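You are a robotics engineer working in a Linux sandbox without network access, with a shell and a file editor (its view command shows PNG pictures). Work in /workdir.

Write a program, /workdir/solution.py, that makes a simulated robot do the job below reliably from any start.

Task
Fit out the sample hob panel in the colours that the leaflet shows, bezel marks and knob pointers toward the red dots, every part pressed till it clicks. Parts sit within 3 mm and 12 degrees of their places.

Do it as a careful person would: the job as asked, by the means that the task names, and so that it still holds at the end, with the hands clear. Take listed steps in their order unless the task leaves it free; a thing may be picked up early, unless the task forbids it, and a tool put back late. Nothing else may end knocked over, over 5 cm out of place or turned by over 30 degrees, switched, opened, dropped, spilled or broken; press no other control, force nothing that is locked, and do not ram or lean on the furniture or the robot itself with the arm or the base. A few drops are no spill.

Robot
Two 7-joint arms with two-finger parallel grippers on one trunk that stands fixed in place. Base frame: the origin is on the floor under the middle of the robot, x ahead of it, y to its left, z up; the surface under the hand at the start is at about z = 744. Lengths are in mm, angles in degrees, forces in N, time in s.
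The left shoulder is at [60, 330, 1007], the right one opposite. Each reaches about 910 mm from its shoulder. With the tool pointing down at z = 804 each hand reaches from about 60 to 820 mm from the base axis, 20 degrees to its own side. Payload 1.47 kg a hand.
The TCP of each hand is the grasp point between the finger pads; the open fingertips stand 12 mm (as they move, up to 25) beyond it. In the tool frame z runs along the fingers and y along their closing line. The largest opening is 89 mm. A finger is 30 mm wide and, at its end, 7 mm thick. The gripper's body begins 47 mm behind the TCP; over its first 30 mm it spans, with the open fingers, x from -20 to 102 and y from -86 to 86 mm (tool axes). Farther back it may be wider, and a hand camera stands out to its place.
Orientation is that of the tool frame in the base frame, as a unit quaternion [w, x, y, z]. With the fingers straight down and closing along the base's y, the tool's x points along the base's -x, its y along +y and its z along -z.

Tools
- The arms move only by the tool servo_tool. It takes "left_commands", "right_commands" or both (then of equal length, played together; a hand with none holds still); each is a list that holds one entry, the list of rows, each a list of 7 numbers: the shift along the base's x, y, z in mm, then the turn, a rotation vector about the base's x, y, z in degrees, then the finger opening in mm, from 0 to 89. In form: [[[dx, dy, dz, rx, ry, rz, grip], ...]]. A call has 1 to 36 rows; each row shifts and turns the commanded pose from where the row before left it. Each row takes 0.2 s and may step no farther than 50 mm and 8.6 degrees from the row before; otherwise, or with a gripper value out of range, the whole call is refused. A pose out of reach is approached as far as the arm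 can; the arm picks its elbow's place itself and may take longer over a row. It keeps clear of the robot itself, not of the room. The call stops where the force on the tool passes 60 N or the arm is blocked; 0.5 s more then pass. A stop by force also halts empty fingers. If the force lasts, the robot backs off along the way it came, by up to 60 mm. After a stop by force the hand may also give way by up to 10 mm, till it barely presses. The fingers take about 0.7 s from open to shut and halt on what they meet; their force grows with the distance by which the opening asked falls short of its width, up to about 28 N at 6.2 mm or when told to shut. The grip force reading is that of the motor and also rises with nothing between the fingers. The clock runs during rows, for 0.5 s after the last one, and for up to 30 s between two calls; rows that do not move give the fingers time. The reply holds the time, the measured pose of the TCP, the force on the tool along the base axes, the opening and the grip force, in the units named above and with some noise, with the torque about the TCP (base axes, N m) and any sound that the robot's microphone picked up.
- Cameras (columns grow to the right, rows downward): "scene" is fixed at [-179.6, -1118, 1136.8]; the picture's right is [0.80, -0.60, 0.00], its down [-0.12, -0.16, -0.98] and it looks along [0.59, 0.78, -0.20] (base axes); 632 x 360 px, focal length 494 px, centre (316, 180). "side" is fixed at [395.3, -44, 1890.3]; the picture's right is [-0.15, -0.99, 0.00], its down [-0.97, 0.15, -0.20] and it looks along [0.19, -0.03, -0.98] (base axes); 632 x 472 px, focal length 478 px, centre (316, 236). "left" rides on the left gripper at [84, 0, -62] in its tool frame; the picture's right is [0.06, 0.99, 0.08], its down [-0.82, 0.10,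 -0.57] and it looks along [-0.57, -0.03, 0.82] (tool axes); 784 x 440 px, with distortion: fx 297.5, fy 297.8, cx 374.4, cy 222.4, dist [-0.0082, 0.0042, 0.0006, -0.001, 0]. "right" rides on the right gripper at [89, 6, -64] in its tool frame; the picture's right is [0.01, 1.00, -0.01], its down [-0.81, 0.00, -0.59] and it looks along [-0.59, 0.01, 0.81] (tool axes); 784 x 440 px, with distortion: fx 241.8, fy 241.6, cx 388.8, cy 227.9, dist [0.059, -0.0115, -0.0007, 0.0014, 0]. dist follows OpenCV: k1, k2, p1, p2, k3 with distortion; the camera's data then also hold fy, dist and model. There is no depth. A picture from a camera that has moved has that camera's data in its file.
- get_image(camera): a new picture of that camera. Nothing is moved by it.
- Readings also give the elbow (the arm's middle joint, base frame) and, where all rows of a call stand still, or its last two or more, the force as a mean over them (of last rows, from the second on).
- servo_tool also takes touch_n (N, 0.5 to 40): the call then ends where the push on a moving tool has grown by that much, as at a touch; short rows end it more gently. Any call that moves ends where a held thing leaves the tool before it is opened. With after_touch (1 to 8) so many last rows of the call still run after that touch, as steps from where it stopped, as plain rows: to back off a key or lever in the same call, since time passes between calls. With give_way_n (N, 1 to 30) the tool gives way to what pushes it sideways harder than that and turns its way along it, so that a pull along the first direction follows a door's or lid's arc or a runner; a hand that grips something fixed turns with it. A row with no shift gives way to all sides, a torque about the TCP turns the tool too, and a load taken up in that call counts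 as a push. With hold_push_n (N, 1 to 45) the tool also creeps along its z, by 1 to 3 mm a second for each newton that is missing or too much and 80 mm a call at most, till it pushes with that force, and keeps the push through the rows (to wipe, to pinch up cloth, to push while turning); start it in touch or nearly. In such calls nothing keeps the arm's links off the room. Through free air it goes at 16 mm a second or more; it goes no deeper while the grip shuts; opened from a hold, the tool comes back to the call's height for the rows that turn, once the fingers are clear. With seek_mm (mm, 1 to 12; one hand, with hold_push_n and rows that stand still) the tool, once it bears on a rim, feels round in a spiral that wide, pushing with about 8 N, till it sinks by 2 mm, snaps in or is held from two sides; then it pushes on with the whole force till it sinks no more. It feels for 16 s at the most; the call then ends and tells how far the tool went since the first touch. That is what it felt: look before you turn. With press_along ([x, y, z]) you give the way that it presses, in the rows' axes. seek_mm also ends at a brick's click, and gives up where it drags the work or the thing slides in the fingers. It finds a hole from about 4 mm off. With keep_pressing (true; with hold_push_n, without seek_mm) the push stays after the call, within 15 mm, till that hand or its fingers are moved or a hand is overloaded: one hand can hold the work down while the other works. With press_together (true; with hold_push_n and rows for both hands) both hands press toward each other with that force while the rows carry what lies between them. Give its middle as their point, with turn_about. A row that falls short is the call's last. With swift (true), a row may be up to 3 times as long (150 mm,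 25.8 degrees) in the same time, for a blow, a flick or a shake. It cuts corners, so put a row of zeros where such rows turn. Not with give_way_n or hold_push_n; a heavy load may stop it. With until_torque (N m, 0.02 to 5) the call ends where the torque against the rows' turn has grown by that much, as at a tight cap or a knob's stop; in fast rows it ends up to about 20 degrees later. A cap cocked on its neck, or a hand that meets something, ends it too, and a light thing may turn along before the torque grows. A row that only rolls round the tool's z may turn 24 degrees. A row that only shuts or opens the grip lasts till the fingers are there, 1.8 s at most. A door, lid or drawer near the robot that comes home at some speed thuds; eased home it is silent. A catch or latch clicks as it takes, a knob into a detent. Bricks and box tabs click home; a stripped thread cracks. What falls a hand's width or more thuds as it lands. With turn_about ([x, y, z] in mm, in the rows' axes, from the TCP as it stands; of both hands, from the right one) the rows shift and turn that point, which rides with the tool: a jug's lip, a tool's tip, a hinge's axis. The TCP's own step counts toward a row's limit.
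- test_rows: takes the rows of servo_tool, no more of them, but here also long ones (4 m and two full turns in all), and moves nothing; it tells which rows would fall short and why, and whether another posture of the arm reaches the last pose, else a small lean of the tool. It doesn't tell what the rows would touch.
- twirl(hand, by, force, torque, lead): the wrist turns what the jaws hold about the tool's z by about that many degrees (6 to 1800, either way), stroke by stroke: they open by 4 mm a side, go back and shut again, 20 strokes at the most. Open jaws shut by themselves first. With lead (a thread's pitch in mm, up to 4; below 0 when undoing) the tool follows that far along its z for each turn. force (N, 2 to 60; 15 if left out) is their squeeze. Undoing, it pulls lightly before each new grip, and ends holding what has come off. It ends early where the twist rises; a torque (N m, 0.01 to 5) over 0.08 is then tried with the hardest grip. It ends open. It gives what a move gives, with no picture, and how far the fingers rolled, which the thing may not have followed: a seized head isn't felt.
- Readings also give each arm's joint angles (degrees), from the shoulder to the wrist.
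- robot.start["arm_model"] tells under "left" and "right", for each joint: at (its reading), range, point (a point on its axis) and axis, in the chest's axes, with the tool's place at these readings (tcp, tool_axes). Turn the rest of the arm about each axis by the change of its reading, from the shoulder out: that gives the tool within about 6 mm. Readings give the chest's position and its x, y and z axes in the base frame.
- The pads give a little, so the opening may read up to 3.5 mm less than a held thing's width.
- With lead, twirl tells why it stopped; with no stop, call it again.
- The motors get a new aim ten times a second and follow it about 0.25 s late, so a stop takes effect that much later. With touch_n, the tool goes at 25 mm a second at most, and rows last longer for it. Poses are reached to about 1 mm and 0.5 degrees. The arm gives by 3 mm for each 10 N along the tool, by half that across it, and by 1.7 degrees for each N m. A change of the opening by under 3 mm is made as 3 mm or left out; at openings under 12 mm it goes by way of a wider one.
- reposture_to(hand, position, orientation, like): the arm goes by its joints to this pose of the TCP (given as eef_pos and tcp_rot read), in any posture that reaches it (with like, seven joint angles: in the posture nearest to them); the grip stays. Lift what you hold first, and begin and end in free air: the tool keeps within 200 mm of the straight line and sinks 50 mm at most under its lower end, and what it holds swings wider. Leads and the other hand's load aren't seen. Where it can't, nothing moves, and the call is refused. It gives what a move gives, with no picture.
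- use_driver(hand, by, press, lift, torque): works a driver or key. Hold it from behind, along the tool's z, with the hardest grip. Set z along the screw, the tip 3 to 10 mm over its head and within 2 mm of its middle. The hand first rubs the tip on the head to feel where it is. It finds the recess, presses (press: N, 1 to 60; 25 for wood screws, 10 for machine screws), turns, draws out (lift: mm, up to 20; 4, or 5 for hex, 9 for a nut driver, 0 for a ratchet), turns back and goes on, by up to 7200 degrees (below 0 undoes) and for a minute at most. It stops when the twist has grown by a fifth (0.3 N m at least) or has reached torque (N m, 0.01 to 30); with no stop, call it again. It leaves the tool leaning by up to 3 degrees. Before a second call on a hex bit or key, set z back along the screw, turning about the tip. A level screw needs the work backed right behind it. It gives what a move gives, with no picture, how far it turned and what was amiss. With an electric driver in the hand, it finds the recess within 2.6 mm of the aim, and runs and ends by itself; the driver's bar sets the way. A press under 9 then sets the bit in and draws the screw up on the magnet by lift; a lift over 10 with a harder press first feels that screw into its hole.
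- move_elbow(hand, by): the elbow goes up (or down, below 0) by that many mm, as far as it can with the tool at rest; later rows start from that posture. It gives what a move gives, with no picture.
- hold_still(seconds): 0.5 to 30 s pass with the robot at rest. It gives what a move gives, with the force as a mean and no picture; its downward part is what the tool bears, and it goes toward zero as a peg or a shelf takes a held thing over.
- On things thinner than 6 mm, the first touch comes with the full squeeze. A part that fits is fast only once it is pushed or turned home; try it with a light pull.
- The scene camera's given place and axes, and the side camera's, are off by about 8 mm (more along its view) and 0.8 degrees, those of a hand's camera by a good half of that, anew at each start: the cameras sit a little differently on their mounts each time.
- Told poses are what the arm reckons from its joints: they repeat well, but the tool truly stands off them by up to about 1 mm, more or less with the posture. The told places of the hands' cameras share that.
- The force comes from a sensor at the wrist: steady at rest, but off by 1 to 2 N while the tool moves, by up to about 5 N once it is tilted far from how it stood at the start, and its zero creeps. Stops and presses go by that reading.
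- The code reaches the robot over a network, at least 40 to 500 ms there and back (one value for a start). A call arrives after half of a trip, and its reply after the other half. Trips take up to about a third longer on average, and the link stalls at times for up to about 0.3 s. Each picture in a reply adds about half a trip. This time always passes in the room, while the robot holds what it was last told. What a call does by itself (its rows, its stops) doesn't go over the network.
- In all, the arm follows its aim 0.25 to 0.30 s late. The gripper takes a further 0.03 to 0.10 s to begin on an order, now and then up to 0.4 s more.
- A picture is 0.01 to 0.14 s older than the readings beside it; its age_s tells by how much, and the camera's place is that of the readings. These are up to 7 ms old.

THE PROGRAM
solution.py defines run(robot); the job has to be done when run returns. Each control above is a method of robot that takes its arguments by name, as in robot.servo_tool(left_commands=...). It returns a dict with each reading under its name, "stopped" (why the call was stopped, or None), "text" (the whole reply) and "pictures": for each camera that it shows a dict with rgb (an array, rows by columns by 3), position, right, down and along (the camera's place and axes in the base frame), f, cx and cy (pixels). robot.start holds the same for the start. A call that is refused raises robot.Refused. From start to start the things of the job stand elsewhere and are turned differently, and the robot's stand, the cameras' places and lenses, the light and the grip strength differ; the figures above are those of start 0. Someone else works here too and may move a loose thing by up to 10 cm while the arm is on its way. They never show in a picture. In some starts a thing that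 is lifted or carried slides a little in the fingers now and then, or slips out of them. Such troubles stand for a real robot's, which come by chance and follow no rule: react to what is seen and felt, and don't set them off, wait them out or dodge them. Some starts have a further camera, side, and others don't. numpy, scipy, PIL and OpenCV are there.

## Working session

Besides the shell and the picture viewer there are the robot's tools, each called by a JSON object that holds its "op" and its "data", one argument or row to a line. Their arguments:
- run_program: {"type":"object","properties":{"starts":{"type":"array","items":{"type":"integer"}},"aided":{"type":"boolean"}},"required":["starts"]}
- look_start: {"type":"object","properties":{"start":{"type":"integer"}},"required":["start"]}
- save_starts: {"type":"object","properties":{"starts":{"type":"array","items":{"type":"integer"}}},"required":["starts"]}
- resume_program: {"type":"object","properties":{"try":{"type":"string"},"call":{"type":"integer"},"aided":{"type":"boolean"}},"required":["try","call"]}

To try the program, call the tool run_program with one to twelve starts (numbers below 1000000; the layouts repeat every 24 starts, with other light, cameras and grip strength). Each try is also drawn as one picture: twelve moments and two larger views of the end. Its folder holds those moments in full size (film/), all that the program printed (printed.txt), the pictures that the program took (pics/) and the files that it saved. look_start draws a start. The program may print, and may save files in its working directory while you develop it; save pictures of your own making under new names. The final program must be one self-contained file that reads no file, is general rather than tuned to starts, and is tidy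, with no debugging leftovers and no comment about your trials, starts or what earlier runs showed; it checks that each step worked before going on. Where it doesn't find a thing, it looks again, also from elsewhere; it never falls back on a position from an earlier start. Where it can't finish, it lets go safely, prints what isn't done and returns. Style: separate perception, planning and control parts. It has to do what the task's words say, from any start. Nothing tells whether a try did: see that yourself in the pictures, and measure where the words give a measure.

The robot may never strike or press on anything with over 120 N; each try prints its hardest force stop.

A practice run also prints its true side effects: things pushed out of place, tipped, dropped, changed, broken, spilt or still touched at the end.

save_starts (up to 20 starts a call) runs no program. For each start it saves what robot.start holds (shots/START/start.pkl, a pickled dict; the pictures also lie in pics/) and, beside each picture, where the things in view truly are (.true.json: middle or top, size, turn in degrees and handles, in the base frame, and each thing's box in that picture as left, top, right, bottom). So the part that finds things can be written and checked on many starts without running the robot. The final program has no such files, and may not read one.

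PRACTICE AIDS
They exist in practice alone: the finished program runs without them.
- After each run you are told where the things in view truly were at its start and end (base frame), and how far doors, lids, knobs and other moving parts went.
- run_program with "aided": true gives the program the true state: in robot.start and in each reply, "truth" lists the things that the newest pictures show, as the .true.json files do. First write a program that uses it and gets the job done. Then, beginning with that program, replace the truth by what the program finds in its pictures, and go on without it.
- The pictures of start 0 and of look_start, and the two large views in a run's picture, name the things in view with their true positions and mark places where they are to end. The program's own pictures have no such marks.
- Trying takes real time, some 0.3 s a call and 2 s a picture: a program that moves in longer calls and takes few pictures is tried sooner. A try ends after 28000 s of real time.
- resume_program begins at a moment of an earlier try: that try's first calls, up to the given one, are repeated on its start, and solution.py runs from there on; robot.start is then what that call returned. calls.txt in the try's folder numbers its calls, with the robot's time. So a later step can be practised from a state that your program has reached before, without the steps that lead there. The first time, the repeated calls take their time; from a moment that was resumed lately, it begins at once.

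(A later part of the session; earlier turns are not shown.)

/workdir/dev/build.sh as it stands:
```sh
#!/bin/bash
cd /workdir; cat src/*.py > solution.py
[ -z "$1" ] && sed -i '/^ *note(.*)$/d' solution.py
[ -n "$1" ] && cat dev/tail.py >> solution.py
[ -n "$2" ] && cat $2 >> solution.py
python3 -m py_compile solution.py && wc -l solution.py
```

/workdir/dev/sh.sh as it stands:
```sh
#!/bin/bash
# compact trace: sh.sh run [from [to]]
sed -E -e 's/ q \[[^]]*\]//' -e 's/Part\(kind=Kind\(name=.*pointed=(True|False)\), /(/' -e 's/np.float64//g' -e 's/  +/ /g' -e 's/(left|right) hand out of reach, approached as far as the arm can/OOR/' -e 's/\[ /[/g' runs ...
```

{"op": "run_program", "data": {
  "starts": [206,222,1003,1010,1017,1024,1031,1038],
  "aided": true
}}

```text
start 206: the program ran to its end; ended at 771 s after 472 calls; force stops 0; side effects: none; picture: runs/027_start206/film.png
truly, at the start (base frame, mm): knob bezel middle [482.0, -80.0, 750.0], turned 146.0 degrees; knob bezel middle [431.0, -198.0, 750.0], turned 159.0 degrees; knob bezel middle [714.0, -193.0, 750.0], turned -104.0 degrees; knob bezel middle [823.0, -14.0, 750.0], turned 45.0 degrees; hob knob middle [612.0, -714.0, 759.0], turned 79.0 degrees; hob knob middle [565.0, -464.0, 759.0], turned -67.0 degrees; hob knob middle [535.0, -290.0, 759.0], turned -89.0 degrees; hob knob middle [781.0, -114.0, 759.0], turned 159.0 degrees; centre cap middle [755.0, 63.0, 752.0], turned -164.0 degrees; centre cap middle [779.0, -332.0, 752.0], turned -52.0 degrees; centre cap middle [405.0, -556.0, 752.0], turned 141.0 degrees; centre cap middle [732.0, -420.0, 752.0], turned 25.0 degrees; timer lens middle [731.0, -493.0, 753.0], turned 173.0 degrees; spark key middle [677.0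, -502.0, 754.0], turned -152.0 degrees
truly, at the end (base frame, mm): knob bezel middle [640.0, -168.0, 772.0], turned -102.0 degrees; knob bezel middle [609.0, -302.0, 772.0], turned -101.0 degrees; knob bezel middle [624.0, -235.0, 772.0], turned -103.0 degrees; knob bezel middle [655.0, -102.0, 772.0], turned -104.0 degrees; hob knob middle [655.0, -102.0, 789.0], turned -106.0 degrees; hob knob middle [640.0, -168.0, 789.0], turned -104.0 degrees; hob knob middle [624.0, -235.0, 789.0], turned -104.0 degrees; hob knob middle [609.0, -302.0, 789.0], turned -104.0 degrees; centre cap middle [655.0, -102.0, 801.0], turned -141.0 degrees; centre cap middle [640.0, -168.0, 801.0], turned -106.0 degrees; centre cap middle [624.0, -235.0, 801.0], turned 143.0 degrees; centre cap middle [609.0, -302.0, 801.0], turned 27.0 degrees; timer lens middle [594.0, -369.0, 775.0], turned -103.0 degrees; spark key middle [582.0, -418.0, 776.0], turned -91.0 degrees
All parts have clicked home.
panel (array([ 654.8, -102.5,  767.4]), np.float64(-103.2), np.float64(0.974))

start 222: the program ran to its end; ended at 982 s after 508 calls; force stops 0; side effects: none; picture: runs/027_start222/film.png
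truly, at the start (base frame, mm): knob bezel middle [564.0, 137.0, 745.0], turned -58.0 degrees; knob bezel middle [624.0, 553.0, 745.0], turned 6.0 degrees; knob bezel middle [727.0, 208.0, 745.0], turned -124.0 degrees; knob bezel middle [540.0, -26.0, 745.0], turned -11.0 degrees; hob knob middle [472.0, 117.0, 753.0], turned -91.0 degrees; hob knob middle [805.0, -65.0, 753.0], turned 54.0 degrees; hob knob middle [546.0, -272.0, 753.0], turned -96.0 degrees; hob knob middle [610.0, -216.0, 753.0], turned 109.0 degrees; centre cap middle [758.0, 129.0, 747.0], turned 94.0 degrees; centre cap middle [457.0, -106.0, 747.0], turned -118.0 degrees; centre cap middle [734.0, -73.0, 747.0], turned -96.0 degrees; centre cap middle [810.0, 338.0, 747.0], turned 165.0 degrees; timer lens middle [719.0, 303.0, 748.0], turned 119.0 degrees; spark key middle [839.0, 157.0, 749.0], turned -37.0 degrees
truly, at the end (base frame, mm): knob bezel middle [630.0, 70.0, 766.0], turned -99.0 degrees; knob bezel middle [646.0, 200.0, 766.0], turned -99.0 degrees; knob bezel middle [638.0, 135.0, 766.0], turned -101.0 degrees; knob bezel middle [621.0, 5.0, 766.0], turned -93.0 degrees; hob knob middle [646.0, 200.0, 783.0], turned -100.0 degrees; hob knob middle [638.0, 135.0, 783.0], turned -96.0 degrees; hob knob middle [630.0, 70.0, 783.0], turned -97.0 degrees; hob knob middle [621.0, 5.0, 783.0], turned -94.0 degrees; centre cap middle [646.0, 200.0, 794.0], turned 161.0 degrees; centre cap middle [638.0, 135.0, 794.0], turned -130.0 degrees; centre cap middle [630.0, 70.0, 794.0], turned -91.0 degrees; centre cap middle [621.0, 5.0, 794.0], turned 169.0 degrees; timer lens middle [613.0, -60.0, 769.0], turned 83.0 degrees; spark key middle [607.0, -108.0, 770.0], turned -118.0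 degrees
Trying again: the bezel is not where it was.
All parts have clicked home.
panel (array([645.6, 199.7, 762.6]), np.float64(-97.0), np.float64(0.931))

start 1003: the program ran to its end; ended at 752 s after 428 calls; force stops 0; side effects: none; picture: runs/027_start1003/film.png
truly, at the start (base frame, mm): knob bezel middle [685.0, -224.0, 752.0], turned 152.0 degrees; knob bezel middle [568.0, -172.0, 752.0], turned 24.0 degrees; knob bezel middle [671.0, 82.0, 752.0], turned 175.0 degrees; knob bezel middle [492.0, 161.0, 752.0], turned 132.0 degrees; hob knob middle [741.0, 57.0, 761.0], turned -156.0 degrees; hob knob middle [648.0, -162.0, 761.0], turned 109.0 degrees; hob knob middle [530.0, -237.0, 761.0], turned -107.0 degrees; hob knob middle [651.0, -355.0, 761.0], turned 5.0 degrees; centre cap middle [778.0, 489.0, 754.0], turned -1.0 degrees; centre cap middle [505.0, 523.0, 754.0], turned -15.0 degrees; centre cap middle [503.0, -82.0, 754.0], turned 5.0 degrees; centre cap middle [829.0, 281.0, 754.0], turned -125.0 degrees; timer lens middle [466.0, 56.0, 755.0], turned 91.0 degrees; spark key middle [382.0, 199.0, 756.0], turned 80.0 degrees
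truly, at the end (base frame, mm): knob bezel middle [597.0, 80.0, 774.0], turned -91.0 degrees; knob bezel middle [596.0, 12.0, 774.0], turned -92.0 degrees; knob bezel middle [599.0, 148.0, 774.0], turned -89.0 degrees; knob bezel middle [600.0, 216.0, 774.0], turned -90.0 degrees; hob knob middle [600.0, 216.0, 791.0], turned -94.0 degrees; hob knob middle [599.0, 148.0, 791.0], turned -93.0 degrees; hob knob middle [597.0, 80.0, 791.0], turned -91.0 degrees; hob knob middle [596.0, 12.0, 791.0], turned -91.0 degrees; centre cap middle [600.0, 216.0, 803.0], turned -91.0 degrees; centre cap middle [599.0, 148.0, 803.0], turned -10.0 degrees; centre cap middle [597.0, 80.0, 803.0], turned -3.0 degrees; centre cap middle [596.0, 12.0, 803.0], turned -125.0 degrees; timer lens middle [595.0, -57.0, 777.0], turned 89.0 degrees; spark key middle [594.0, -107.0, 779.0], turned 24.0 degrees
All parts have clicked home.
panel (array([600.1, 214.9, 768.8]), np.float64(-91.2), np.float64(0.973))

start 1010: the program ran to its end; ended at 604 s after 363 calls; force stops 0; side effects: none; picture: runs/027_start1010/film.png
truly, at the start (base frame, mm): knob bezel middle [415.0, 333.0, 737.0], turned 83.0 degrees; knob bezel middle [738.0, 168.0, 737.0], turned -110.0 degrees; knob bezel middle [716.0, -87.0, 737.0], turned 139.0 degrees; knob bezel middle [447.0, -6.0, 737.0], turned 77.0 degrees; hob knob middle [661.0, -248.0, 746.0], turned 172.0 degrees; hob knob middle [584.0, -310.0, 746.0], turned 48.0 degrees; hob knob middle [696.0, -441.0, 746.0], turned -11.0 degrees; hob knob middle [664.0, -139.0, 746.0], turned -47.0 degrees; centre cap middle [497.0, 146.0, 739.0], turned 84.0 degrees; centre cap middle [675.0, 98.0, 739.0], turned -68.0 degrees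; centre cap middle [779.0, -260.0, 739.0], turned 97.0 degrees; centre cap middle [744.0, 312.0, 739.0], turned 33.0 degrees; timer lens middle [587.0, 303.0, 740.0], turned -37.0 degrees; spark key middle [364.0, -184.0, 741.0], turned 23.0 degrees
truly, at the end (base frame, mm): knob bezel middle [572.0, 183.0, 759.0], turned -90.0 degrees; knob bezel middle [575.0, 114.0, 759.0], turned -89.0 degrees; knob bezel middle [580.0, -25.0, 759.0], turned -87.0 degrees; knob bezel middle [577.0, 45.0, 759.0], turned -89.0 degrees; hob knob middle [572.0, 183.0, 777.0], turned -88.0 degrees; hob knob middle [575.0, 114.0, 777.0], turned -88.0 degrees; hob knob middle [577.0, 45.0, 777.0], turned -89.0 degrees; hob knob middle [580.0, -25.0, 777.0], turned -88.0 degrees; centre cap middle [572.0, 183.0, 789.0], turned 69.0 degrees; centre cap middle [575.0, 114.0, 789.0], turned -71.0 degrees; centre cap middle [577.0, 45.0, 789.0], turned 119.0 degrees; centre cap middle [580.0, -25.0, 789.0], turned -30.0 degrees; timer lens middle [582.0, -94.0, 762.0], turned -88.0 degrees; spark key middle [584.0, -146.0, 765.0], turned 80.0 degrees
Trying again: the black knob is not where it was.
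All parts have clicked home.
panel (array([571.5, 183.4, 754.9]), np.float64(-88.0), np.float64(0.991))

start 1017: the program ran to its end; ended at 723 s after 404 calls; force stops 0; side effects: none; picture: runs/027_start1017/film.png
truly, at the start (base frame, mm): knob bezel middle [409.0, 77.0, 747.0], turned 88.0 degrees; knob bezel middle [477.0, 184.0, 747.0], turned -78.0 degrees; knob bezel middle [745.0, 427.0, 747.0], turned -8.0 degrees; knob bezel middle [452.0, 324.0, 747.0], turned 97.0 degrees; hob knob middle [482.0, -238.0, 756.0], turned -175.0 degrees; hob knob middle [468.0, 3.0, 756.0], turned 97.0 degrees; hob knob middle [684.0, -218.0, 756.0], turned 18.0 degrees; hob knob middle [393.0, -99.0, 756.0], turned 5.0 degrees; centre cap middle [667.0, 77.0, 749.0], turned 56.0 degrees; centre cap middle [671.0, 357.0, 749.0], turned 139.0 degrees; centre cap middle [562.0, 367.0, 749.0], turned 158.0 degrees; centre cap middle [622.0, 434.0, 749.0], turned -178.0 degrees; timer lens middle [763.0, -246.0, 750.0], turned -114.0 degrees; spark key middle [552.0, -298.0, 751.0], turned -136.0 degrees
truly, at the end (base frame, mm): knob bezel middle [569.0, 28.0, 771.0], turned -88.0 degrees; knob bezel middle [567.0, 103.0, 771.0], turned -89.0 degrees; knob bezel middle [562.0, 252.0, 771.0], turned -88.0 degrees; knob bezel middle [564.0, 178.0, 771.0], turned -91.0 degrees; hob knob middle [562.0, 252.0, 790.0], turned -89.0 degrees; hob knob middle [564.0, 178.0, 790.0], turned -88.0 degrees; hob knob middle [567.0, 103.0, 790.0], turned -88.0 degrees; hob knob middle [569.0, 28.0, 790.0], turned -88.0 degrees; centre cap middle [562.0, 252.0, 802.0], turned 43.0 degrees; centre cap middle [564.0, 178.0, 802.0], turned 135.0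 degrees; centre cap middle [567.0, 103.0, 802.0], turned 156.0 degrees; centre cap middle [569.0, 28.0, 802.0], turned 179.0 degrees; timer lens middle [572.0, -46.0, 774.0], turned -88.0 degrees; spark key middle [574.0, -101.0, 775.0], turned -59.0 degrees
All parts have clicked home.
panel (array([561.5, 252. , 765.8]), np.float64(-88.0), np.float64(1.066))

start 1024: the program ran to its end; ended at 808 s after 421 calls; force stops 0; side effects: none; picture: runs/027_start1024/film.png
truly, at the start (base frame, mm): knob bezel middle [573.0, 278.0, 739.0], turned -59.0 degrees; knob bezel middle [678.0, -87.0, 739.0], turned -124.0 degrees; knob bezel middle [657.0, 185.0, 739.0], turned -138.0 degrees; knob bezel middle [403.0, -15.0, 739.0], turned 171.0 degrees; hob knob middle [788.0, -191.0, 748.0], turned 56.0 degrees; hob knob middle [499.0, -52.0, 748.0], turned 82.0 degrees; hob knob middle [614.0, -448.0, 748.0], turned 108.0 degrees; hob knob middle [453.0, -288.0, 748.0], turned -94.0 degrees; centre cap middle [740.0, 97.0, 741.0], turned -43.0 degrees; centre cap middle [358.0, -209.0, 741.0], turned -163.0 degrees; centre cap middle [700.0, 299.0, 741.0], turned 78.0 degrees; centre cap middle [714.0, -405.0, 741.0], turned 165.0 degrees; timer lens middle [681.0, -267.0, 742.0], turned 99.0 degrees; spark key middle [763.0, 43.0, 743.0], turned 153.0 degrees
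truly, at the end (base frame, mm): knob bezel middle [592.0, 50.0, 763.0], turned -93.0 degrees; knob bezel middle [584.0, -174.0, 763.0], turned -92.0 degrees; knob bezel middle [590.0, -24.0, 763.0], turned -93.0 degrees; knob bezel middle [587.0, -99.0, 763.0], turned -90.0 degrees; hob knob middle [592.0, 50.0, 782.0], turned -91.0 degrees; hob knob middle [590.0, -24.0, 782.0], turned -92.0 degrees; hob knob middle [587.0, -99.0, 782.0], turned -92.0 degrees; hob knob middle [584.0, -174.0, 782.0], turned -92.0 degrees; centre cap middle [592.0, 50.0, 794.0], turned -57.0 degrees; centre cap middle [590.0, -24.0, 794.0], turned 140.0 degrees; centre cap middle [587.0, -99.0, 794.0], turned 81.0 degrees; centre cap middle [584.0, -174.0, 794.0], turned 167.0 degrees; timer lens middle [581.0, -248.0, 766.0], turned 88.0 degrees; spark key middle [579.0, -304.0, 767.0], turned -133.0 degrees
All parts have clicked home.
panel (array([592.4,  50.3, 758.2]), np.float64(-92.1), np.float64(1.067))

start 1031: the program ran to its end; ended at 723 s after 408 calls; force stops 0; side effects: none; picture: runs/027_start1031/film.png
truly, at the start (base frame, mm): knob bezel middle [696.0, 229.0, 745.0], turned -106.0 degrees; knob bezel middle [610.0, 419.0, 745.0], turned -14.0 degrees; knob bezel middle [497.0, 171.0, 745.0], turned 170.0 degrees; knob bezel middle [615.0, 581.0, 745.0], turned 31.0 degrees; hob knob middle [418.0, -17.0, 754.0], turned -162.0 degrees; hob knob middle [513.0, 86.0, 754.0], turned -81.0 degrees; hob knob middle [701.0, 103.0, 754.0], turned -13.0 degrees; hob knob middle [710.0, -31.0, 754.0], turned -70.0 degrees; centre cap middle [519.0, 277.0, 746.0], turned -172.0 degrees; centre cap middle [745.0, 404.0, 746.0], turned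 -139.0 degrees; centre cap middle [799.0, -3.0, 746.0], turned -66.0 degrees; centre cap middle [697.0, 331.0, 746.0], turned 17.0 degrees; timer lens middle [517.0, 454.0, 748.0], turned 173.0 degrees; spark key middle [707.0, -248.0, 749.0], turned 140.0 degrees
truly, at the end (base frame, mm): knob bezel middle [612.0, 170.0, 767.0], turned -83.0 degrees; knob bezel middle [604.0, 241.0, 767.0], turned -83.0 degrees; knob bezel middle [620.0, 99.0, 767.0], turned -83.0 degrees; knob bezel middle [596.0, 312.0, 767.0], turned -85.0 degrees; hob knob middle [596.0, 312.0, 786.0], turned -84.0 degrees; hob knob middle [604.0, 241.0, 786.0], turned -83.0 degrees; hob knob middle [612.0, 170.0, 786.0], turned -83.0 degrees; hob knob middle [620.0, 99.0, 786.0], turned -83.0 degrees; centre cap middle [596.0, 312.0, 798.0], turned 169.0 degrees; centre cap middle [604.0, 241.0, 798.0], turned -137.0 degrees; centre cap middle [612.0, 170.0, 798.0], turned -71.0 degrees; centre cap middle [620.0, 99.0, 798.0], turned 19.0 degrees; timer lens middle [628.0, 28.0, 771.0], turned 97.0 degrees; spark key middle [634.0, -25.0, 772.0], turned -139.0 degrees
All parts have clicked home.
panel (array([595.4, 311.6, 761.8]), np.float64(-83.5), np.float64(1.019))

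start 1038: the program ran to its end; ended at 955 s after 476 calls; force stops 0; side effects: none; picture: runs/027_start1038/film.png
truly, at the start (base frame, mm): knob bezel middle [564.0, 137.0, 745.0], turned -58.0 degrees; knob bezel middle [624.0, 553.0, 745.0], turned 6.0 degrees; knob bezel middle [727.0, 208.0, 745.0], turned -124.0 degrees; knob bezel middle [540.0, -26.0, 745.0], turned -11.0 degrees; hob knob middle [472.0, 117.0, 753.0], turned -91.0 degrees; hob knob middle [805.0, -65.0, 753.0], turned 54.0 degrees; hob knob middle [546.0, -272.0, 753.0], turned -96.0 degrees; hob knob middle [610.0, -216.0, 753.0], turned 109.0 degrees; centre cap middle [758.0, 129.0, 747.0], turned 94.0 degrees; centre cap middle [457.0, -106.0, 747.0], turned -118.0 degrees; centre cap middle [734.0, -73.0, 747.0], turned -96.0 degrees; centre cap middle [810.0, 338.0, 747.0], turned 165.0 degrees; timer lens middle [719.0, 303.0, 748.0], turned 119.0 degrees; spark key middle [839.0, 157.0, 749.0], turned -37.0 degrees
truly, at the end (base frame, mm): knob bezel middle [630.0, 70.0, 766.0], turned -99.0 degrees; knob bezel middle [646.0, 200.0, 766.0], turned -98.0 degrees; knob bezel middle [638.0, 135.0, 766.0], turned -97.0 degrees; knob bezel middle [621.0, 5.0, 766.0], turned -94.0 degrees; hob knob middle [646.0, 200.0, 783.0], turned -98.0 degrees; hob knob middle [638.0, 135.0, 783.0], turned -96.0 degrees; hob knob middle [630.0, 70.0, 783.0], turned -97.0 degrees; hob knob middle [621.0, 5.0, 783.0], turned -96.0 degrees; centre cap middle [646.0, 200.0, 794.0], turned 161.0 degrees; centre cap middle [638.0, 135.0, 794.0], turned -130.0 degrees; centre cap middle [630.0, 70.0, 794.0], turned -92.0 degrees; centre cap middle [621.0, 5.0,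 794.0], turned 169.0 degrees; timer lens middle [613.0, -60.0, 769.0], turned 83.0 degrees; spark key middle [607.0, -108.0, 770.0], turned -119.0 degrees
All parts have clicked home.
panel (array([645.4, 198.8, 761.4]), np.float64(-97.1), np.float64(0.931))
```

```bash
cd /workdir && dev/build.sh; for s in 206 222; do echo == $s; W=130 dev/sh.sh 027_start$s | grep -E 'align|mark error' | paste - - | cut -c1-130; done; python3 dev/press.py 027
```

```text
2347 solution.py
== 206
#83 look 22 align knob bezel [-0.5, -0.4, 50.6] rel 49 yaw -104.0 tilt 0	mark error 0.22869153985425328
#106 look 24 align knob bezel [-0.5, 0.1, 51.5] rel -59 yaw -102.0 tilt 0	mark error 1.2286915398542533
#129 look 26 align knob bezel [0.1, 1.1, 51.5] rel 0 yaw -103.0 tilt 0	mark error 0.22869153985425328
#152 look 28 align knob bezel [-0.1, 0.5, 51.3] rel -98 yaw -101.0 tilt 0	mark error -0.7713084601457467
#176 look 30 align hob knob [-0.1, -0.9, 66.9] rel -37 yaw -100.0 tilt 0	mark error 5.728691539854253
#183 look 31 align hob knob [-0.7, 0.0, 66.4] rel -1 yaw -107.0 tilt 0	mark error -1.7713084601457467
#208 look 33 align hob knob [-0.2, -1.0, 66.9] rel -41 yaw -104.0 tilt 0	mark error 2.7286915398542533
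#235 look 35 align hob knob [-0.0, 0.1, 66.6] rel 11 yaw -103.0 tilt 0	mark error -0.2713084601457467
#276 look 38 align hob knob [-1.2, 0.1, 66.7] rel -20 yaw -104.0 tilt 0	mark error -1.7713084601457467
== 222
#66 look 21 align knob bezel [-0.9, 0.4, 51.9] rel 38 yaw -99.0 tilt 0	mark error -2.0066669259682612
#90 look 23 align knob bezel [0.1, 1.1, 51.1] rel 78 yaw -100.0 tilt 0	mark error -6.006666925968261
#97 look 24 align knob bezel [0.5, 1.1, 51.4] rel 79 yaw -93.0 tilt 0	mark error 0.9933330740317388
#124 look 26 align knob bezel [-0.8, -0.1, 53.1] rel 88 yaw -99.0 tilt 0	mark error -2.0066669259682612
#174 look 33 align knob bezel [0.4, -0.5, 53.1] rel 8 yaw -101.0 tilt 0	mark error -3.0066669259682612
#198 look 35 align hob knob [-0.2, -0.8, 67.3] rel 18 yaw -99.0 tilt 0	mark error -0.5066669259682612
#238 look 38 align hob knob [-0.2, 0.5, 67.6] rel 0 yaw -97.0 tilt 0	mark error -2.0066669259682612
#265 look 40 align hob knob [-1.0, -0.6, 67.5] rel -37 yaw -94.0 tilt 0	mark error -2.0066669259682612
#289 look 42 align hob knob [0.1, 0.0, 67.5] rel 41 yaw -96.0 tilt 0	mark error -2.0066669259682612
027_1038 knob r 695 max 34.2 [(5, 'B')] q7 -33.0 snap
027_1038 knob r 654 max 32.3 [(5, 'B')] q7 -37.0 snap
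bezel 3223 1 3322 2332 2121 4323 2222 3432
knob 2232 11 3222 2232 2222 5555 5555 2222
cap 2222 2233 4455 212 5544 2432 4455 3543
key 1 2 2 2 2
lens 3 3 2 4 4 3 5 4
```

```bash
cd /workdir && cmp solution.py dev/solution_v2.py && echo same
```

```text
same
```

{"op": "run_program", "data": {
  "starts": [48008,96009,144010,192011,240012,288013,336014,384015,432016,480017,528018,576019]
}}

```text
start 48008: the program ran to its end; ended at 1015 s after 561 calls; force stops 0; side effects: none; picture: runs/028_start48008/film.png
truly, at the start (base frame, mm): knob bezel middle [729.0, -62.0, 739.0], turned -162.0 degrees; knob bezel middle [734.0, 198.0, 739.0], turned 81.0 degrees; knob bezel middle [735.0, 293.0, 739.0], turned -87.0 degrees; knob bezel middle [702.0, 385.0, 739.0], turned -9.0 degrees; hob knob middle [828.0, -316.0, 748.0], turned 134.0 degrees; hob knob middle [573.0, -512.0, 748.0], turned -99.0 degrees; hob knob middle [668.0, -380.0, 748.0], turned -177.0 degrees; hob knob middle [725.0, -298.0, 748.0], turned 131.0 degrees; centre cap middle [694.0, -481.0, 740.0], turned -166.0 degrees; centre cap middle [697.0, 51.0, 740.0], turned 170.0 degrees; centre cap middle [572.0, 445.0, 740.0], turned -170.0 degrees; centre cap middle [623.0, 305.0, 740.0], turned 120.0 degrees; timer lens middle [654.0, 253.0, 742.0], turned 26.0 degrees; spark key middle [472.0, 92.0, 743.0], turned -45.0 degrees
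truly, at the end (base frame, mm): knob bezel middle [645.0, -41.0, 762.0], turned -83.0 degrees; knob bezel middle [657.0, -113.0, 762.0], turned -79.0 degrees; knob bezel middle [633.0, 32.0, 762.0], turned -83.0 degrees; knob bezel middle [621.0, 104.0, 762.0], turned -82.0 degrees; hob knob middle [621.0, 104.0, 781.0], turned -80.0 degrees; hob knob middle [633.0, 32.0, 781.0], turned -82.0 degrees; hob knob middle [645.0, -41.0, 781.0], turned -81.0 degrees; hob knob middle [657.0, -113.0, 781.0], turned -81.0 degrees; centre cap middle [621.0, 104.0, 793.0], turned -144.0 degrees; centre cap middle [633.0, 32.0, 793.0], turned 155.0 degrees; centre cap middle [645.0, -41.0, 793.0], turned -174.0 degrees; centre cap middle [657.0, -113.0, 793.0], turned 96.0 degrees; timer lens middle [669.0, -185.0, 766.0], turned 99.0 degrees; spark key middle [678.0, -239.0, 768.0], turned -111.0 degrees
Trying again: the bezel has slipped out of the fingers.
Trying again: the yellow cap has slipped out of the fingers.
Trying again: the yellow cap has slipped out of the fingers.
All parts have clicked home.

start 96009: the program ran to its end; ended at 1236 s after 695 calls; force stops 0; side effects: none; picture: runs/028_start96009/film.png
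truly, at the start (base frame, mm): knob bezel middle [409.0, 77.0, 747.0], turned 88.0 degrees; knob bezel middle [477.0, 184.0, 747.0], turned -78.0 degrees; knob bezel middle [745.0, 427.0, 747.0], turned -8.0 degrees; knob bezel middle [452.0, 324.0, 747.0], turned 97.0 degrees; hob knob middle [482.0, -238.0, 756.0], turned -175.0 degrees; hob knob middle [468.0, 3.0, 756.0], turned 97.0 degrees; hob knob middle [684.0, -218.0, 756.0], turned 18.0 degrees; hob knob middle [393.0, -99.0, 756.0], turned 5.0 degrees; centre cap middle [667.0, 76.0, 749.0], turned 56.0 degrees; centre cap middle [671.0, 357.0, 749.0], turned 139.0 degrees; centre cap middle [562.0, 367.0, 749.0], turned 158.0 degrees; centre cap middle [622.0, 434.0, 749.0], turned -178.0 degrees; timer lens middle [763.0, -246.0, 750.0], turned -114.0 degrees; spark key middle [552.0, -298.0, 751.0], turned -136.0 degrees
truly, at the end (base frame, mm): knob bezel middle [569.0, 28.0, 771.0], turned -87.0 degrees; knob bezel middle [567.0, 103.0, 771.0], turned -89.0 degrees; knob bezel middle [562.0, 252.0, 771.0], turned -89.0 degrees; knob bezel middle [564.0, 177.0, 771.0], turned -89.0 degrees; hob knob middle [562.0, 252.0, 790.0], turned -88.0 degrees; hob knob middle [268.0, 117.0, 762.0], turned -140.0 degrees; hob knob middle [567.0, 103.0, 790.0], turned -89.0 degrees; hob knob middle [569.0, 28.0, 790.0], turned -90.0 degrees; centre cap middle [562.0, 252.0, 802.0], turned 44.0 degrees; centre cap middle [671.0, 357.0, 749.0], turned 139.0 degrees; centre cap middle [567.0, 103.0, 802.0], turned 155.0 degrees; centre cap middle [569.0, 28.0, 802.0], turned 180.0 degrees; timer lens middle [572.0, -46.0, 774.0], turned -88.0 degrees; spark key middle [574.0, -101.0, 777.0], turned -59.0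 degrees
Trying again: the white knob has slipped out of the fingers.
Trying again: the white knob shows no mark.
Trying again: the timer lens has slipped out of the fingers.
Not done: white knob at place 2, blue cap at place 2.

start 144010: the program ran to its end; ended at 812 s after 450 calls; force stops 0; side effects: none; picture: runs/028_start144010/film.png
truly, at the start (base frame, mm): knob bezel middle [476.0, 77.0, 752.0], turned -13.0 degrees; knob bezel middle [843.0, 188.0, 752.0], turned -27.0 degrees; knob bezel middle [547.0, 191.0, 752.0], turned 106.0 degrees; knob bezel middle [787.0, 106.0, 752.0], turned 180.0 degrees; hob knob middle [649.0, -210.0, 760.0], turned 144.0 degrees; hob knob middle [406.0, -266.0, 760.0], turned -164.0 degrees; hob knob middle [687.0, -317.0, 760.0], turned -74.0 degrees; hob knob middle [584.0, -401.0, 760.0], turned -148.0 degrees; centre cap middle [763.0, -39.0, 753.0], turned -117.0 degrees; centre cap middle [622.0, -130.0, 753.0], turned 73.0 degrees; centre cap middle [456.0, -50.0, 753.0], turned -171.0 degrees; centre cap middle [745.0, -139.0, 753.0], turned -13.0 degrees; timer lens middle [680.0, -6.0, 755.0], turned 41.0 degrees; spark key middle [631.0, -65.0, 756.0], turned 13.0 degrees
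truly, at the end (base frame, mm): knob bezel middle [563.0, -86.0, 773.0], turned -96.0 degrees; knob bezel middle [569.0, -18.0, 773.0], turned -96.0 degrees; knob bezel middle [575.0, 50.0, 773.0], turned -93.0 degrees; knob bezel middle [558.0, -155.0, 773.0], turned -92.0 degrees; hob knob middle [575.0, 50.0, 791.0], turned -94.0 degrees; hob knob middle [569.0, -18.0, 791.0], turned -94.0 degrees; hob knob middle [563.0, -86.0, 791.0], turned -94.0 degrees; hob knob middle [558.0, -155.0, 791.0], turned -95.0 degrees; centre cap middle [575.0, 50.0, 803.0], turned -114.0 degrees; centre cap middle [569.0, -18.0, 803.0], turned 86.0 degrees; centre cap middle [563.0, -86.0, 803.0], turned -170.0 degrees; centre cap middle [558.0, -155.0, 803.0], turned -7.0 degrees; timer lens middle [552.0, -223.0, 777.0], turned 85.0 degrees; spark key middle [548.0, -274.0, 778.0], turned 83.0 degrees
Trying again: the bezel has slipped out of the fingers.
All parts have clicked home.

start 192011: the program ran to its end; ended at 852 s after 466 calls; force stops 0; side effects: none; picture: runs/028_start192011/film.png
truly, at the start (base frame, mm): knob bezel middle [674.0, 396.0, 745.0], turned 133.0 degrees; knob bezel middle [542.0, 588.0, 745.0], turned -96.0 degrees; knob bezel middle [469.0, 240.0, 745.0], turned -162.0 degrees; knob bezel middle [661.0, 484.0, 745.0], turned -23.0 degrees; hob knob middle [455.0, -4.0, 754.0], turned 70.0 degrees; hob knob middle [737.0, -31.0, 754.0], turned 141.0 degrees; hob knob middle [477.0, -160.0, 754.0], turned 78.0 degrees; hob knob middle [728.0, -109.0, 754.0], turned -125.0 degrees; centre cap middle [551.0, 388.0, 747.0], turned 158.0 degrees; centre cap middle [705.0, 199.0, 747.0], turned 13.0 degrees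; centre cap middle [546.0, -106.0, 747.0], turned -149.0 degrees; centre cap middle [713.0, 97.0, 747.0], turned 27.0 degrees; timer lens middle [835.0, 11.0, 748.0], turned -72.0 degrees; spark key middle [830.0, 493.0, 749.0], turned -82.0 degrees
truly, at the end (base frame, mm): knob bezel middle [626.0, 158.0, 768.0], turned -84.0 degrees; knob bezel middle [614.0, 300.0, 768.0], turned -85.0 degrees; knob bezel middle [632.0, 86.0, 768.0], turned -87.0 degrees; knob bezel middle [620.0, 229.0, 768.0], turned -87.0 degrees; hob knob middle [614.0, 300.0, 786.0], turned -82.0 degrees; hob knob middle [620.0, 229.0, 786.0], turned -85.0 degrees; hob knob middle [626.0, 158.0, 786.0], turned -86.0 degrees; hob knob middle [632.0, 86.0, 786.0], turned -94.0 degrees; centre cap middle [614.0, 300.0, 798.0], turned -140.0 degrees; centre cap middle [620.0, 229.0, 798.0], turned 2.0 degrees; centre cap middle [626.0, 158.0, 798.0], turned -151.0 degrees; centre cap middle [632.0, 86.0, 798.0], turned 18.0 degrees; timer lens middle [638.0, 15.0, 771.0], turned -85.0 degrees; spark key middle [643.0, -38.0, 772.0], turned -141.0 degrees
All parts have clicked home.

start 240012: the program ran to its end; ended at 902 s after 524 calls; force stops 0; side effects: none; picture: runs/028_start240012/film.png
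truly, at the start (base frame, mm): knob bezel middle [832.0, 289.0, 751.0], turned -36.0 degrees; knob bezel middle [414.0, 2.0, 751.0], turned 153.0 degrees; knob bezel middle [592.0, 308.0, 751.0], turned 92.0 degrees; knob bezel middle [687.0, -136.0, 751.0], turned 162.0 degrees; hob knob middle [614.0, -350.0, 759.0], turned -88.0 degrees; hob knob middle [653.0, -257.0, 759.0], turned 105.0 degrees; hob knob middle [531.0, -373.0, 759.0], turned 32.0 degrees; hob knob middle [736.0, -15.0, 759.0], turned 7.0 degrees; centre cap middle [677.0, 135.0, 752.0], turned -142.0 degrees; centre cap middle [480.0, -198.0, 752.0], turned 172.0 degrees; centre cap middle [721.0, 63.0, 752.0], turned -20.0 degrees; centre cap middle [742.0, -368.0, 752.0], turned 8.0 degrees; timer lens middle [659.0, 245.0, 754.0], turned -28.0 degrees; spark key middle [798.0, 161.0, 755.0], turned 100.0 degrees
truly, at the end (base frame, mm): knob bezel middle [572.0, 42.0, 772.0], turned -91.0 degrees; knob bezel middle [573.0, -24.0, 772.0], turned -88.0 degrees; knob bezel middle [570.0, 109.0, 772.0], turned -90.0 degrees; knob bezel middle [574.0, -90.0, 772.0], turned -85.0 degrees; hob knob middle [570.0, 109.0, 789.0], turned -88.0 degrees; hob knob middle [572.0, 42.0, 789.0], turned -91.0 degrees; hob knob middle [573.0, -24.0, 789.0], turned -90.0 degrees; hob knob middle [574.0, -90.0, 789.0], turned -90.0 degrees; centre cap middle [570.0, 109.0, 800.0], turned -160.0 degrees; centre cap middle [572.0, 42.0, 800.0], turned -171.0 degrees; centre cap middle [573.0, -24.0, 800.0], turned -21.0 degrees; centre cap middle [574.0, -90.0, 800.0], turned 4.0 degrees; timer lens middle [576.0, -157.0, 775.0], turned 91.0 degrees; spark key middle [576.0, -206.0, 776.0], turned 174.0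 degrees
Trying again: the black knob has slipped out of the fingers.
All parts have clicked home.

start 288013: the program ran to its end; ended at 711 s after 421 calls; force stops 0; side effects: none; picture: runs/028_start288013/film.png
truly, at the start (base frame, mm): knob bezel middle [491.0, 30.0, 735.0], turned 98.0 degrees; knob bezel middle [415.0, 206.0, 735.0], turned -103.0 degrees; knob bezel middle [701.0, 226.0, 735.0], turned -23.0 degrees; knob bezel middle [662.0, 318.0, 735.0], turned 26.0 degrees; hob knob middle [467.0, -339.0, 743.0], turned -51.0 degrees; hob knob middle [657.0, -194.0, 743.0], turned -74.0 degrees; hob knob middle [518.0, -467.0, 743.0], turned 119.0 degrees; hob knob middle [456.0, -219.0, 743.0], turned -157.0 degrees; centre cap middle [682.0, -29.0, 736.0], turned -90.0 degrees; centre cap middle [434.0, 311.0, 736.0], turned -85.0 degrees; centre cap middle [632.0, -24.0, 736.0], turned 140.0 degrees; centre cap middle [692.0, 148.0, 736.0], turned 149.0 degrees; timer lens middle [672.0, -425.0, 737.0], turned 25.0 degrees; spark key middle [631.0, -295.0, 738.0], turned -57.0 degrees
truly, at the end (base frame, mm): knob bezel middle [567.0, -39.0, 756.0], turned -91.0 degrees; knob bezel middle [568.0, 29.0, 756.0], turned -90.0 degrees; knob bezel middle [569.0, 97.0, 756.0], turned -92.0 degrees; knob bezel middle [569.0, 165.0, 756.0], turned -92.0 degrees; hob knob middle [569.0, 165.0, 774.0], turned -78.0 degrees; hob knob middle [569.0, 97.0, 774.0], turned -90.0 degrees; hob knob middle [568.0, 29.0, 774.0], turned -93.0 degrees; hob knob middle [567.0, -39.0, 774.0], turned -90.0 degrees; centre cap middle [569.0, 165.0, 785.0], turned -109.0 degrees; centre cap middle [569.0, 97.0, 785.0], turned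 -31.0 degrees; centre cap middle [568.0, 29.0, 785.0], turned 124.0 degrees; centre cap middle [567.0, -39.0, 785.0], turned 153.0 degrees; timer lens middle [566.0, -107.0, 759.0], turned 90.0 degrees; spark key middle [566.0, -157.0, 762.0], turned 18.0 degrees
All parts have clicked home.

start 336014: the program ran to its end; ended at 724 s after 456 calls; force stops 0; side effects: none; picture: runs/028_start336014/film.png
truly, at the start (base frame, mm): knob bezel middle [482.0, -80.0, 750.0], turned 146.0 degrees; knob bezel middle [431.0, -198.0, 750.0], turned 159.0 degrees; knob bezel middle [714.0, -193.0, 750.0], turned -104.0 degrees; knob bezel middle [823.0, -14.0, 750.0], turned 45.0 degrees; hob knob middle [612.0, -714.0, 759.0], turned 79.0 degrees; hob knob middle [565.0, -464.0, 759.0], turned -67.0 degrees; hob knob middle [535.0, -290.0, 759.0], turned -89.0 degrees; hob knob middle [781.0, -114.0, 759.0], turned 159.0 degrees; centre cap middle [755.0, 63.0, 752.0], turned -164.0 degrees; centre cap middle [779.0, -332.0, 752.0], turned -52.0 degrees; centre cap middle [405.0, -556.0, 752.0], turned 141.0 degrees; centre cap middle [732.0, -420.0, 752.0], turned 25.0 degrees; timer lens middle [731.0, -493.0, 753.0], turned 173.0 degrees; spark key middle [677.0, -502.0, 754.0], turned -152.0 degrees
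truly, at the end (base frame, mm): knob bezel middle [640.0, -168.0, 772.0], turned -103.0 degrees; knob bezel middle [609.0, -302.0, 772.0], turned -101.0 degrees; knob bezel middle [624.0, -235.0, 772.0], turned -103.0 degrees; knob bezel middle [655.0, -102.0, 772.0], turned -105.0 degrees; hob knob middle [655.0, -102.0, 789.0], turned -100.0 degrees; hob knob middle [640.0, -168.0, 789.0], turned -105.0 degrees; hob knob middle [624.0, -235.0, 789.0], turned -103.0 degrees; hob knob middle [609.0, -302.0, 789.0], turned -103.0 degrees; centre cap middle [655.0, -102.0, 801.0], turned -150.0 degrees; centre cap middle [640.0, -168.0, 801.0], turned -106.0 degrees; centre cap middle [624.0, -235.0, 801.0], turned 143.0 degrees; centre cap middle [609.0, -302.0, 801.0], turned 28.0 degrees; timer lens middle [594.0, -369.0, 775.0], turned -103.0 degrees; spark key middle [582.0, -418.0, 776.0], turned -90.0 degrees
All parts have clicked home.

start 384015: the program ran to its end; ended at 790 s after 428 calls; force stops 0; side effects: none; picture: runs/028_start384015/film.png
truly, at the start (base frame, mm): knob bezel middle [440.0, 1.0, 746.0], turned 173.0 degrees; knob bezel middle [583.0, 362.0, 746.0], turned 162.0 degrees; knob bezel middle [463.0, 89.0, 746.0], turned 3.0 degrees; knob bezel middle [436.0, -179.0, 746.0], turned 58.0 degrees; hob knob middle [683.0, -371.0, 755.0], turned 12.0 degrees; hob knob middle [604.0, -222.0, 755.0], turned 71.0 degrees; hob knob middle [873.0, -272.0, 755.0], turned 74.0 degrees; hob knob middle [692.0, -228.0, 755.0], turned -122.0 degrees; centre cap middle [650.0, 132.0, 748.0], turned -119.0 degrees; centre cap middle [610.0, -314.0, 748.0], turned 159.0 degrees; centre cap middle [487.0, 207.0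, 748.0], turned -28.0 degrees; centre cap middle [486.0, -82.0, 748.0], turned -39.0 degrees; timer lens middle [446.0, 293.0, 749.0], turned 95.0 degrees; spark key middle [580.0, 467.0, 750.0], turned -118.0 degrees
truly, at the end (base frame, mm): knob bezel middle [588.0, 27.0, 768.0], turned -84.0 degrees; knob bezel middle [578.0, 164.0, 768.0], turned -86.0 degrees; knob bezel middle [583.0, 96.0, 768.0], turned -86.0 degrees; knob bezel middle [592.0, -41.0, 768.0], turned -88.0 degrees; hob knob middle [578.0, 164.0, 785.0], turned -87.0 degrees; hob knob middle [583.0, 96.0, 785.0], turned -89.0 degrees; hob knob middle [588.0, 27.0, 785.0], turned -87.0 degrees; hob knob middle [592.0, -41.0, 785.0], turned -86.0 degrees; centre cap middle [578.0, 164.0, 797.0], turned -131.0 degrees; centre cap middle [583.0, 96.0, 797.0], turned 178.0 degrees; centre cap middle [588.0, 27.0, 797.0], turned -28.0 degrees; centre cap middle [592.0, -41.0, 797.0], turned -43.0 degrees; timer lens middle [597.0, -110.0, 771.0], turned 94.0 degrees; spark key middle [600.0, -161.0, 772.0], turned -77.0 degrees
All parts have clicked home.

start 432016: the program ran to its end; ended at 804 s after 429 calls; force stops 0; side effects: none; picture: runs/028_start432016/film.png
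truly, at the start (base frame, mm): knob bezel middle [573.0, 278.0, 739.0], turned -59.0 degrees; knob bezel middle [678.0, -87.0, 739.0], turned -124.0 degrees; knob bezel middle [657.0, 185.0, 739.0], turned -138.0 degrees; knob bezel middle [403.0, -15.0, 739.0], turned 171.0 degrees; hob knob middle [788.0, -191.0, 748.0], turned 56.0 degrees; hob knob middle [499.0, -52.0, 748.0], turned 82.0 degrees; hob knob middle [614.0, -448.0, 748.0], turned 108.0 degrees; hob knob middle [453.0, -288.0, 748.0], turned -94.0 degrees; centre cap middle [740.0, 97.0, 741.0], turned -43.0 degrees; centre cap middle [358.0, -209.0, 741.0], turned -163.0 degrees; centre cap middle [700.0, 299.0, 741.0], turned 78.0 degrees; centre cap middle [714.0, -405.0, 741.0], turned 165.0 degrees; timer lens middle [681.0, -267.0, 742.0], turned 99.0 degrees; spark key middle [763.0, 43.0, 743.0], turned 153.0 degrees
truly, at the end (base frame, mm): knob bezel middle [592.0, 50.0, 763.0], turned -93.0 degrees; knob bezel middle [584.0, -174.0, 763.0], turned -91.0 degrees; knob bezel middle [590.0, -24.0, 763.0], turned -92.0 degrees; knob bezel middle [587.0, -99.0, 763.0], turned -90.0 degrees; hob knob middle [592.0, 50.0, 782.0], turned -92.0 degrees; hob knob middle [590.0, -24.0, 782.0], turned -93.0 degrees; hob knob middle [587.0, -99.0, 782.0], turned -91.0 degrees; hob knob middle [584.0, -174.0, 782.0], turned -91.0 degrees; centre cap middle [592.0, 50.0, 794.0], turned -58.0 degrees; centre cap middle [590.0, -24.0, 794.0], turned -80.0 degrees; centre cap middle [587.0, -99.0, 794.0], turned 82.0 degrees; centre cap middle [584.0, -174.0, 794.0], turned 167.0 degrees; timer lens middle [581.0, -248.0, 766.0], turned 88.0 degrees; spark key middle [579.0, -304.0, 769.0], turned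 122.0 degrees
Trying again: the black knob is not where it was.
All parts have clicked home.

start 480017: the program ran to its end; ended at 942 s after 474 calls; force stops 0; side effects: none; picture: runs/028_start480017/film.png
truly, at the start (base frame, mm): knob bezel middle [736.0, 76.0, 736.0], turned -62.0 degrees; knob bezel middle [593.0, 465.0, 736.0], turned -46.0 degrees; knob bezel middle [695.0, 306.0, 736.0], turned 120.0 degrees; knob bezel middle [660.0, 546.0, 736.0], turned -66.0 degrees; hob knob middle [599.0, -101.0, 744.0], turned -40.0 degrees; hob knob middle [564.0, 362.0, 744.0], turned 35.0 degrees; hob knob middle [623.0, -271.0, 744.0], turned 56.0 degrees; hob knob middle [721.0, -186.0, 744.0], turned -34.0 degrees; centre cap middle [745.0, 423.0, 737.0], turned 115.0 degrees; centre cap middle [572.0, 151.0, 737.0], turned 92.0 degrees; centre cap middle [484.0, 250.0, 737.0], turned -4.0 degrees; centre cap middle [471.0, 337.0, 737.0], turned 59.0 degrees; timer lens middle [550.0, 52.0, 739.0], turned 61.0 degrees; spark key middle [797.0, 78.0, 740.0], turned -119.0 degrees
truly, at the end (base frame, mm): knob bezel middle [644.0, 69.0, 757.0], turned -84.0 degrees; knob bezel middle [622.0, 265.0, 757.0], turned -85.0 degrees; knob bezel middle [636.0, 134.0, 757.0], turned -80.0 degrees; knob bezel middle [629.0, 199.0, 757.0], turned -86.0 degrees; hob knob middle [622.0, 265.0, 774.0], turned -84.0 degrees; hob knob middle [629.0, 199.0, 774.0], turned -82.0 degrees; hob knob middle [636.0, 134.0, 774.0], turned -86.0 degrees; hob knob middle [644.0, 69.0, 774.0], turned -85.0 degrees; centre cap middle [622.0, 265.0, 785.0], turned 178.0 degrees; centre cap middle [629.0, 199.0, 785.0], turned 73.0 degrees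; centre cap middle [636.0, 134.0, 785.0], turned 0.0 degrees; centre cap middle [644.0, 69.0, 785.0], turned 61.0 degrees; timer lens middle [651.0, 4.0, 760.0], turned 97.0 degrees; spark key middle [657.0, -45.0, 761.0], turned -63.0 degrees
Trying again: the bezel has slipped out of the fingers.
All parts have clicked home.

start 528018: the program ran to its end; ended at 968 s after 567 calls; force stops 0; side effects: none; picture: runs/028_start528018/film.png
truly, at the start (base frame, mm): knob bezel middle [773.0, 238.0, 743.0], turned -85.0 degrees; knob bezel middle [425.0, 474.0, 743.0], turned 6.0 degrees; knob bezel middle [585.0, 463.0, 743.0], turned 164.0 degrees; knob bezel middle [463.0, 19.0, 743.0], turned 155.0 degrees; hob knob middle [760.0, 159.0, 752.0], turned -93.0 degrees; hob knob middle [666.0, -111.0, 752.0], turned 19.0 degrees; hob knob middle [619.0, -216.0, 752.0], turned 11.0 degrees; hob knob middle [509.0, -317.0, 752.0], turned 159.0 degrees; centre cap middle [690.0, 161.0, 745.0], turned -145.0 degrees; centre cap middle [738.0, -19.0, 745.0], turned -119.0 degrees; centre cap middle [717.0, 632.0, 745.0], turned 132.0 degrees; centre cap middle [451.0, 150.0, 745.0], turned 35.0 degrees; timer lens middle [466.0, 260.0, 746.0], turned 17.0 degrees; spark key middle [629.0, -266.0, 747.0], turned 174.0 degrees
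truly, at the end (base frame, mm): knob bezel middle [566.0, 242.0, 764.0], turned -85.0 degrees; knob bezel middle [571.0, 176.0, 764.0], turned -88.0 degrees; knob bezel middle [561.0, 308.0, 764.0], turned -85.0 degrees; knob bezel middle [576.0, 109.0, 764.0], turned -84.0 degrees; hob knob middle [561.0, 308.0, 782.0], turned -87.0 degrees; hob knob middle [566.0, 242.0, 782.0], turned -84.0 degrees; hob knob middle [571.0, 176.0, 782.0], turned -89.0 degrees; hob knob middle [576.0, 109.0, 782.0], turned -84.0 degrees; centre cap middle [561.0, 308.0, 793.0], turned -71.0 degrees; centre cap middle [566.0, 242.0, 793.0], turned -131.0 degrees; centre cap middle [571.0, 176.0, 793.0], turned 116.0 degrees; centre cap middle [576.0, 109.0, 793.0], turned 31.0 degrees; timer lens middle [581.0, 43.0, 768.0], turned -86.0 degrees; spark key middle [585.0, -6.0, 770.0], turned -106.0 degrees
Trying again: the purple knob has slipped out of the fingers.
Trying again: the blue cap is not where it was.
Trying again: the timer lens has slipped out of the fingers.
All parts have clicked home.

start 576019: the program ran to its end; ended at 897 s after 512 calls; force stops 0; side effects: none; picture: runs/028_start576019/film.png
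truly, at the start (base frame, mm): knob bezel middle [685.0, -224.0, 752.0], turned 152.0 degrees; knob bezel middle [568.0, -172.0, 752.0], turned 24.0 degrees; knob bezel middle [671.0, 82.0, 752.0], turned 175.0 degrees; knob bezel middle [492.0, 161.0, 752.0], turned 132.0 degrees; hob knob middle [741.0, 57.0, 761.0], turned -156.0 degrees; hob knob middle [648.0, -162.0, 761.0], turned 109.0 degrees; hob knob middle [530.0, -237.0, 761.0], turned -107.0 degrees; hob knob middle [651.0, -355.0, 761.0], turned 5.0 degrees; centre cap middle [778.0, 489.0, 754.0], turned -1.0 degrees; centre cap middle [505.0, 523.0, 754.0], turned -15.0 degrees; centre cap middle [503.0, -82.0, 754.0], turned 5.0 degrees; centre cap middle [829.0, 281.0, 754.0], turned -125.0 degrees; timer lens middle [466.0, 56.0, 755.0], turned 91.0 degrees; spark key middle [382.0, 199.0, 756.0], turned 80.0 degrees
truly, at the end (base frame, mm): knob bezel middle [597.0, 80.0, 774.0], turned -89.0 degrees; knob bezel middle [596.0, 12.0, 774.0], turned -92.0 degrees; knob bezel middle [599.0, 148.0, 774.0], turned -88.0 degrees; knob bezel middle [600.0, 216.0, 774.0], turned -91.0 degrees; hob knob middle [600.0, 216.0, 791.0], turned -93.0 degrees; hob knob middle [599.0, 148.0, 791.0], turned -92.0 degrees; hob knob middle [597.0, 80.0, 791.0], turned -90.0 degrees; hob knob middle [596.0, 12.0, 791.0], turned -91.0 degrees; centre cap middle [600.0, 216.0, 803.0], turned -90.0 degrees; centre cap middle [599.0, 148.0, 803.0], turned -19.0 degrees; centre cap middle [597.0, 80.0, 803.0], turned -2.0 degrees; centre cap middle [596.0, 12.0, 803.0], turned -124.0 degrees; timer lens middle [595.0, -57.0, 777.0], turned 89.0 degrees; spark key middle [594.0, -107.0, 778.0], turned 24.0 degrees
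Trying again: the white knob has slipped out of the fingers.
Trying again: the blue cap has slipped out of the fingers.
All parts have clicked home.
```

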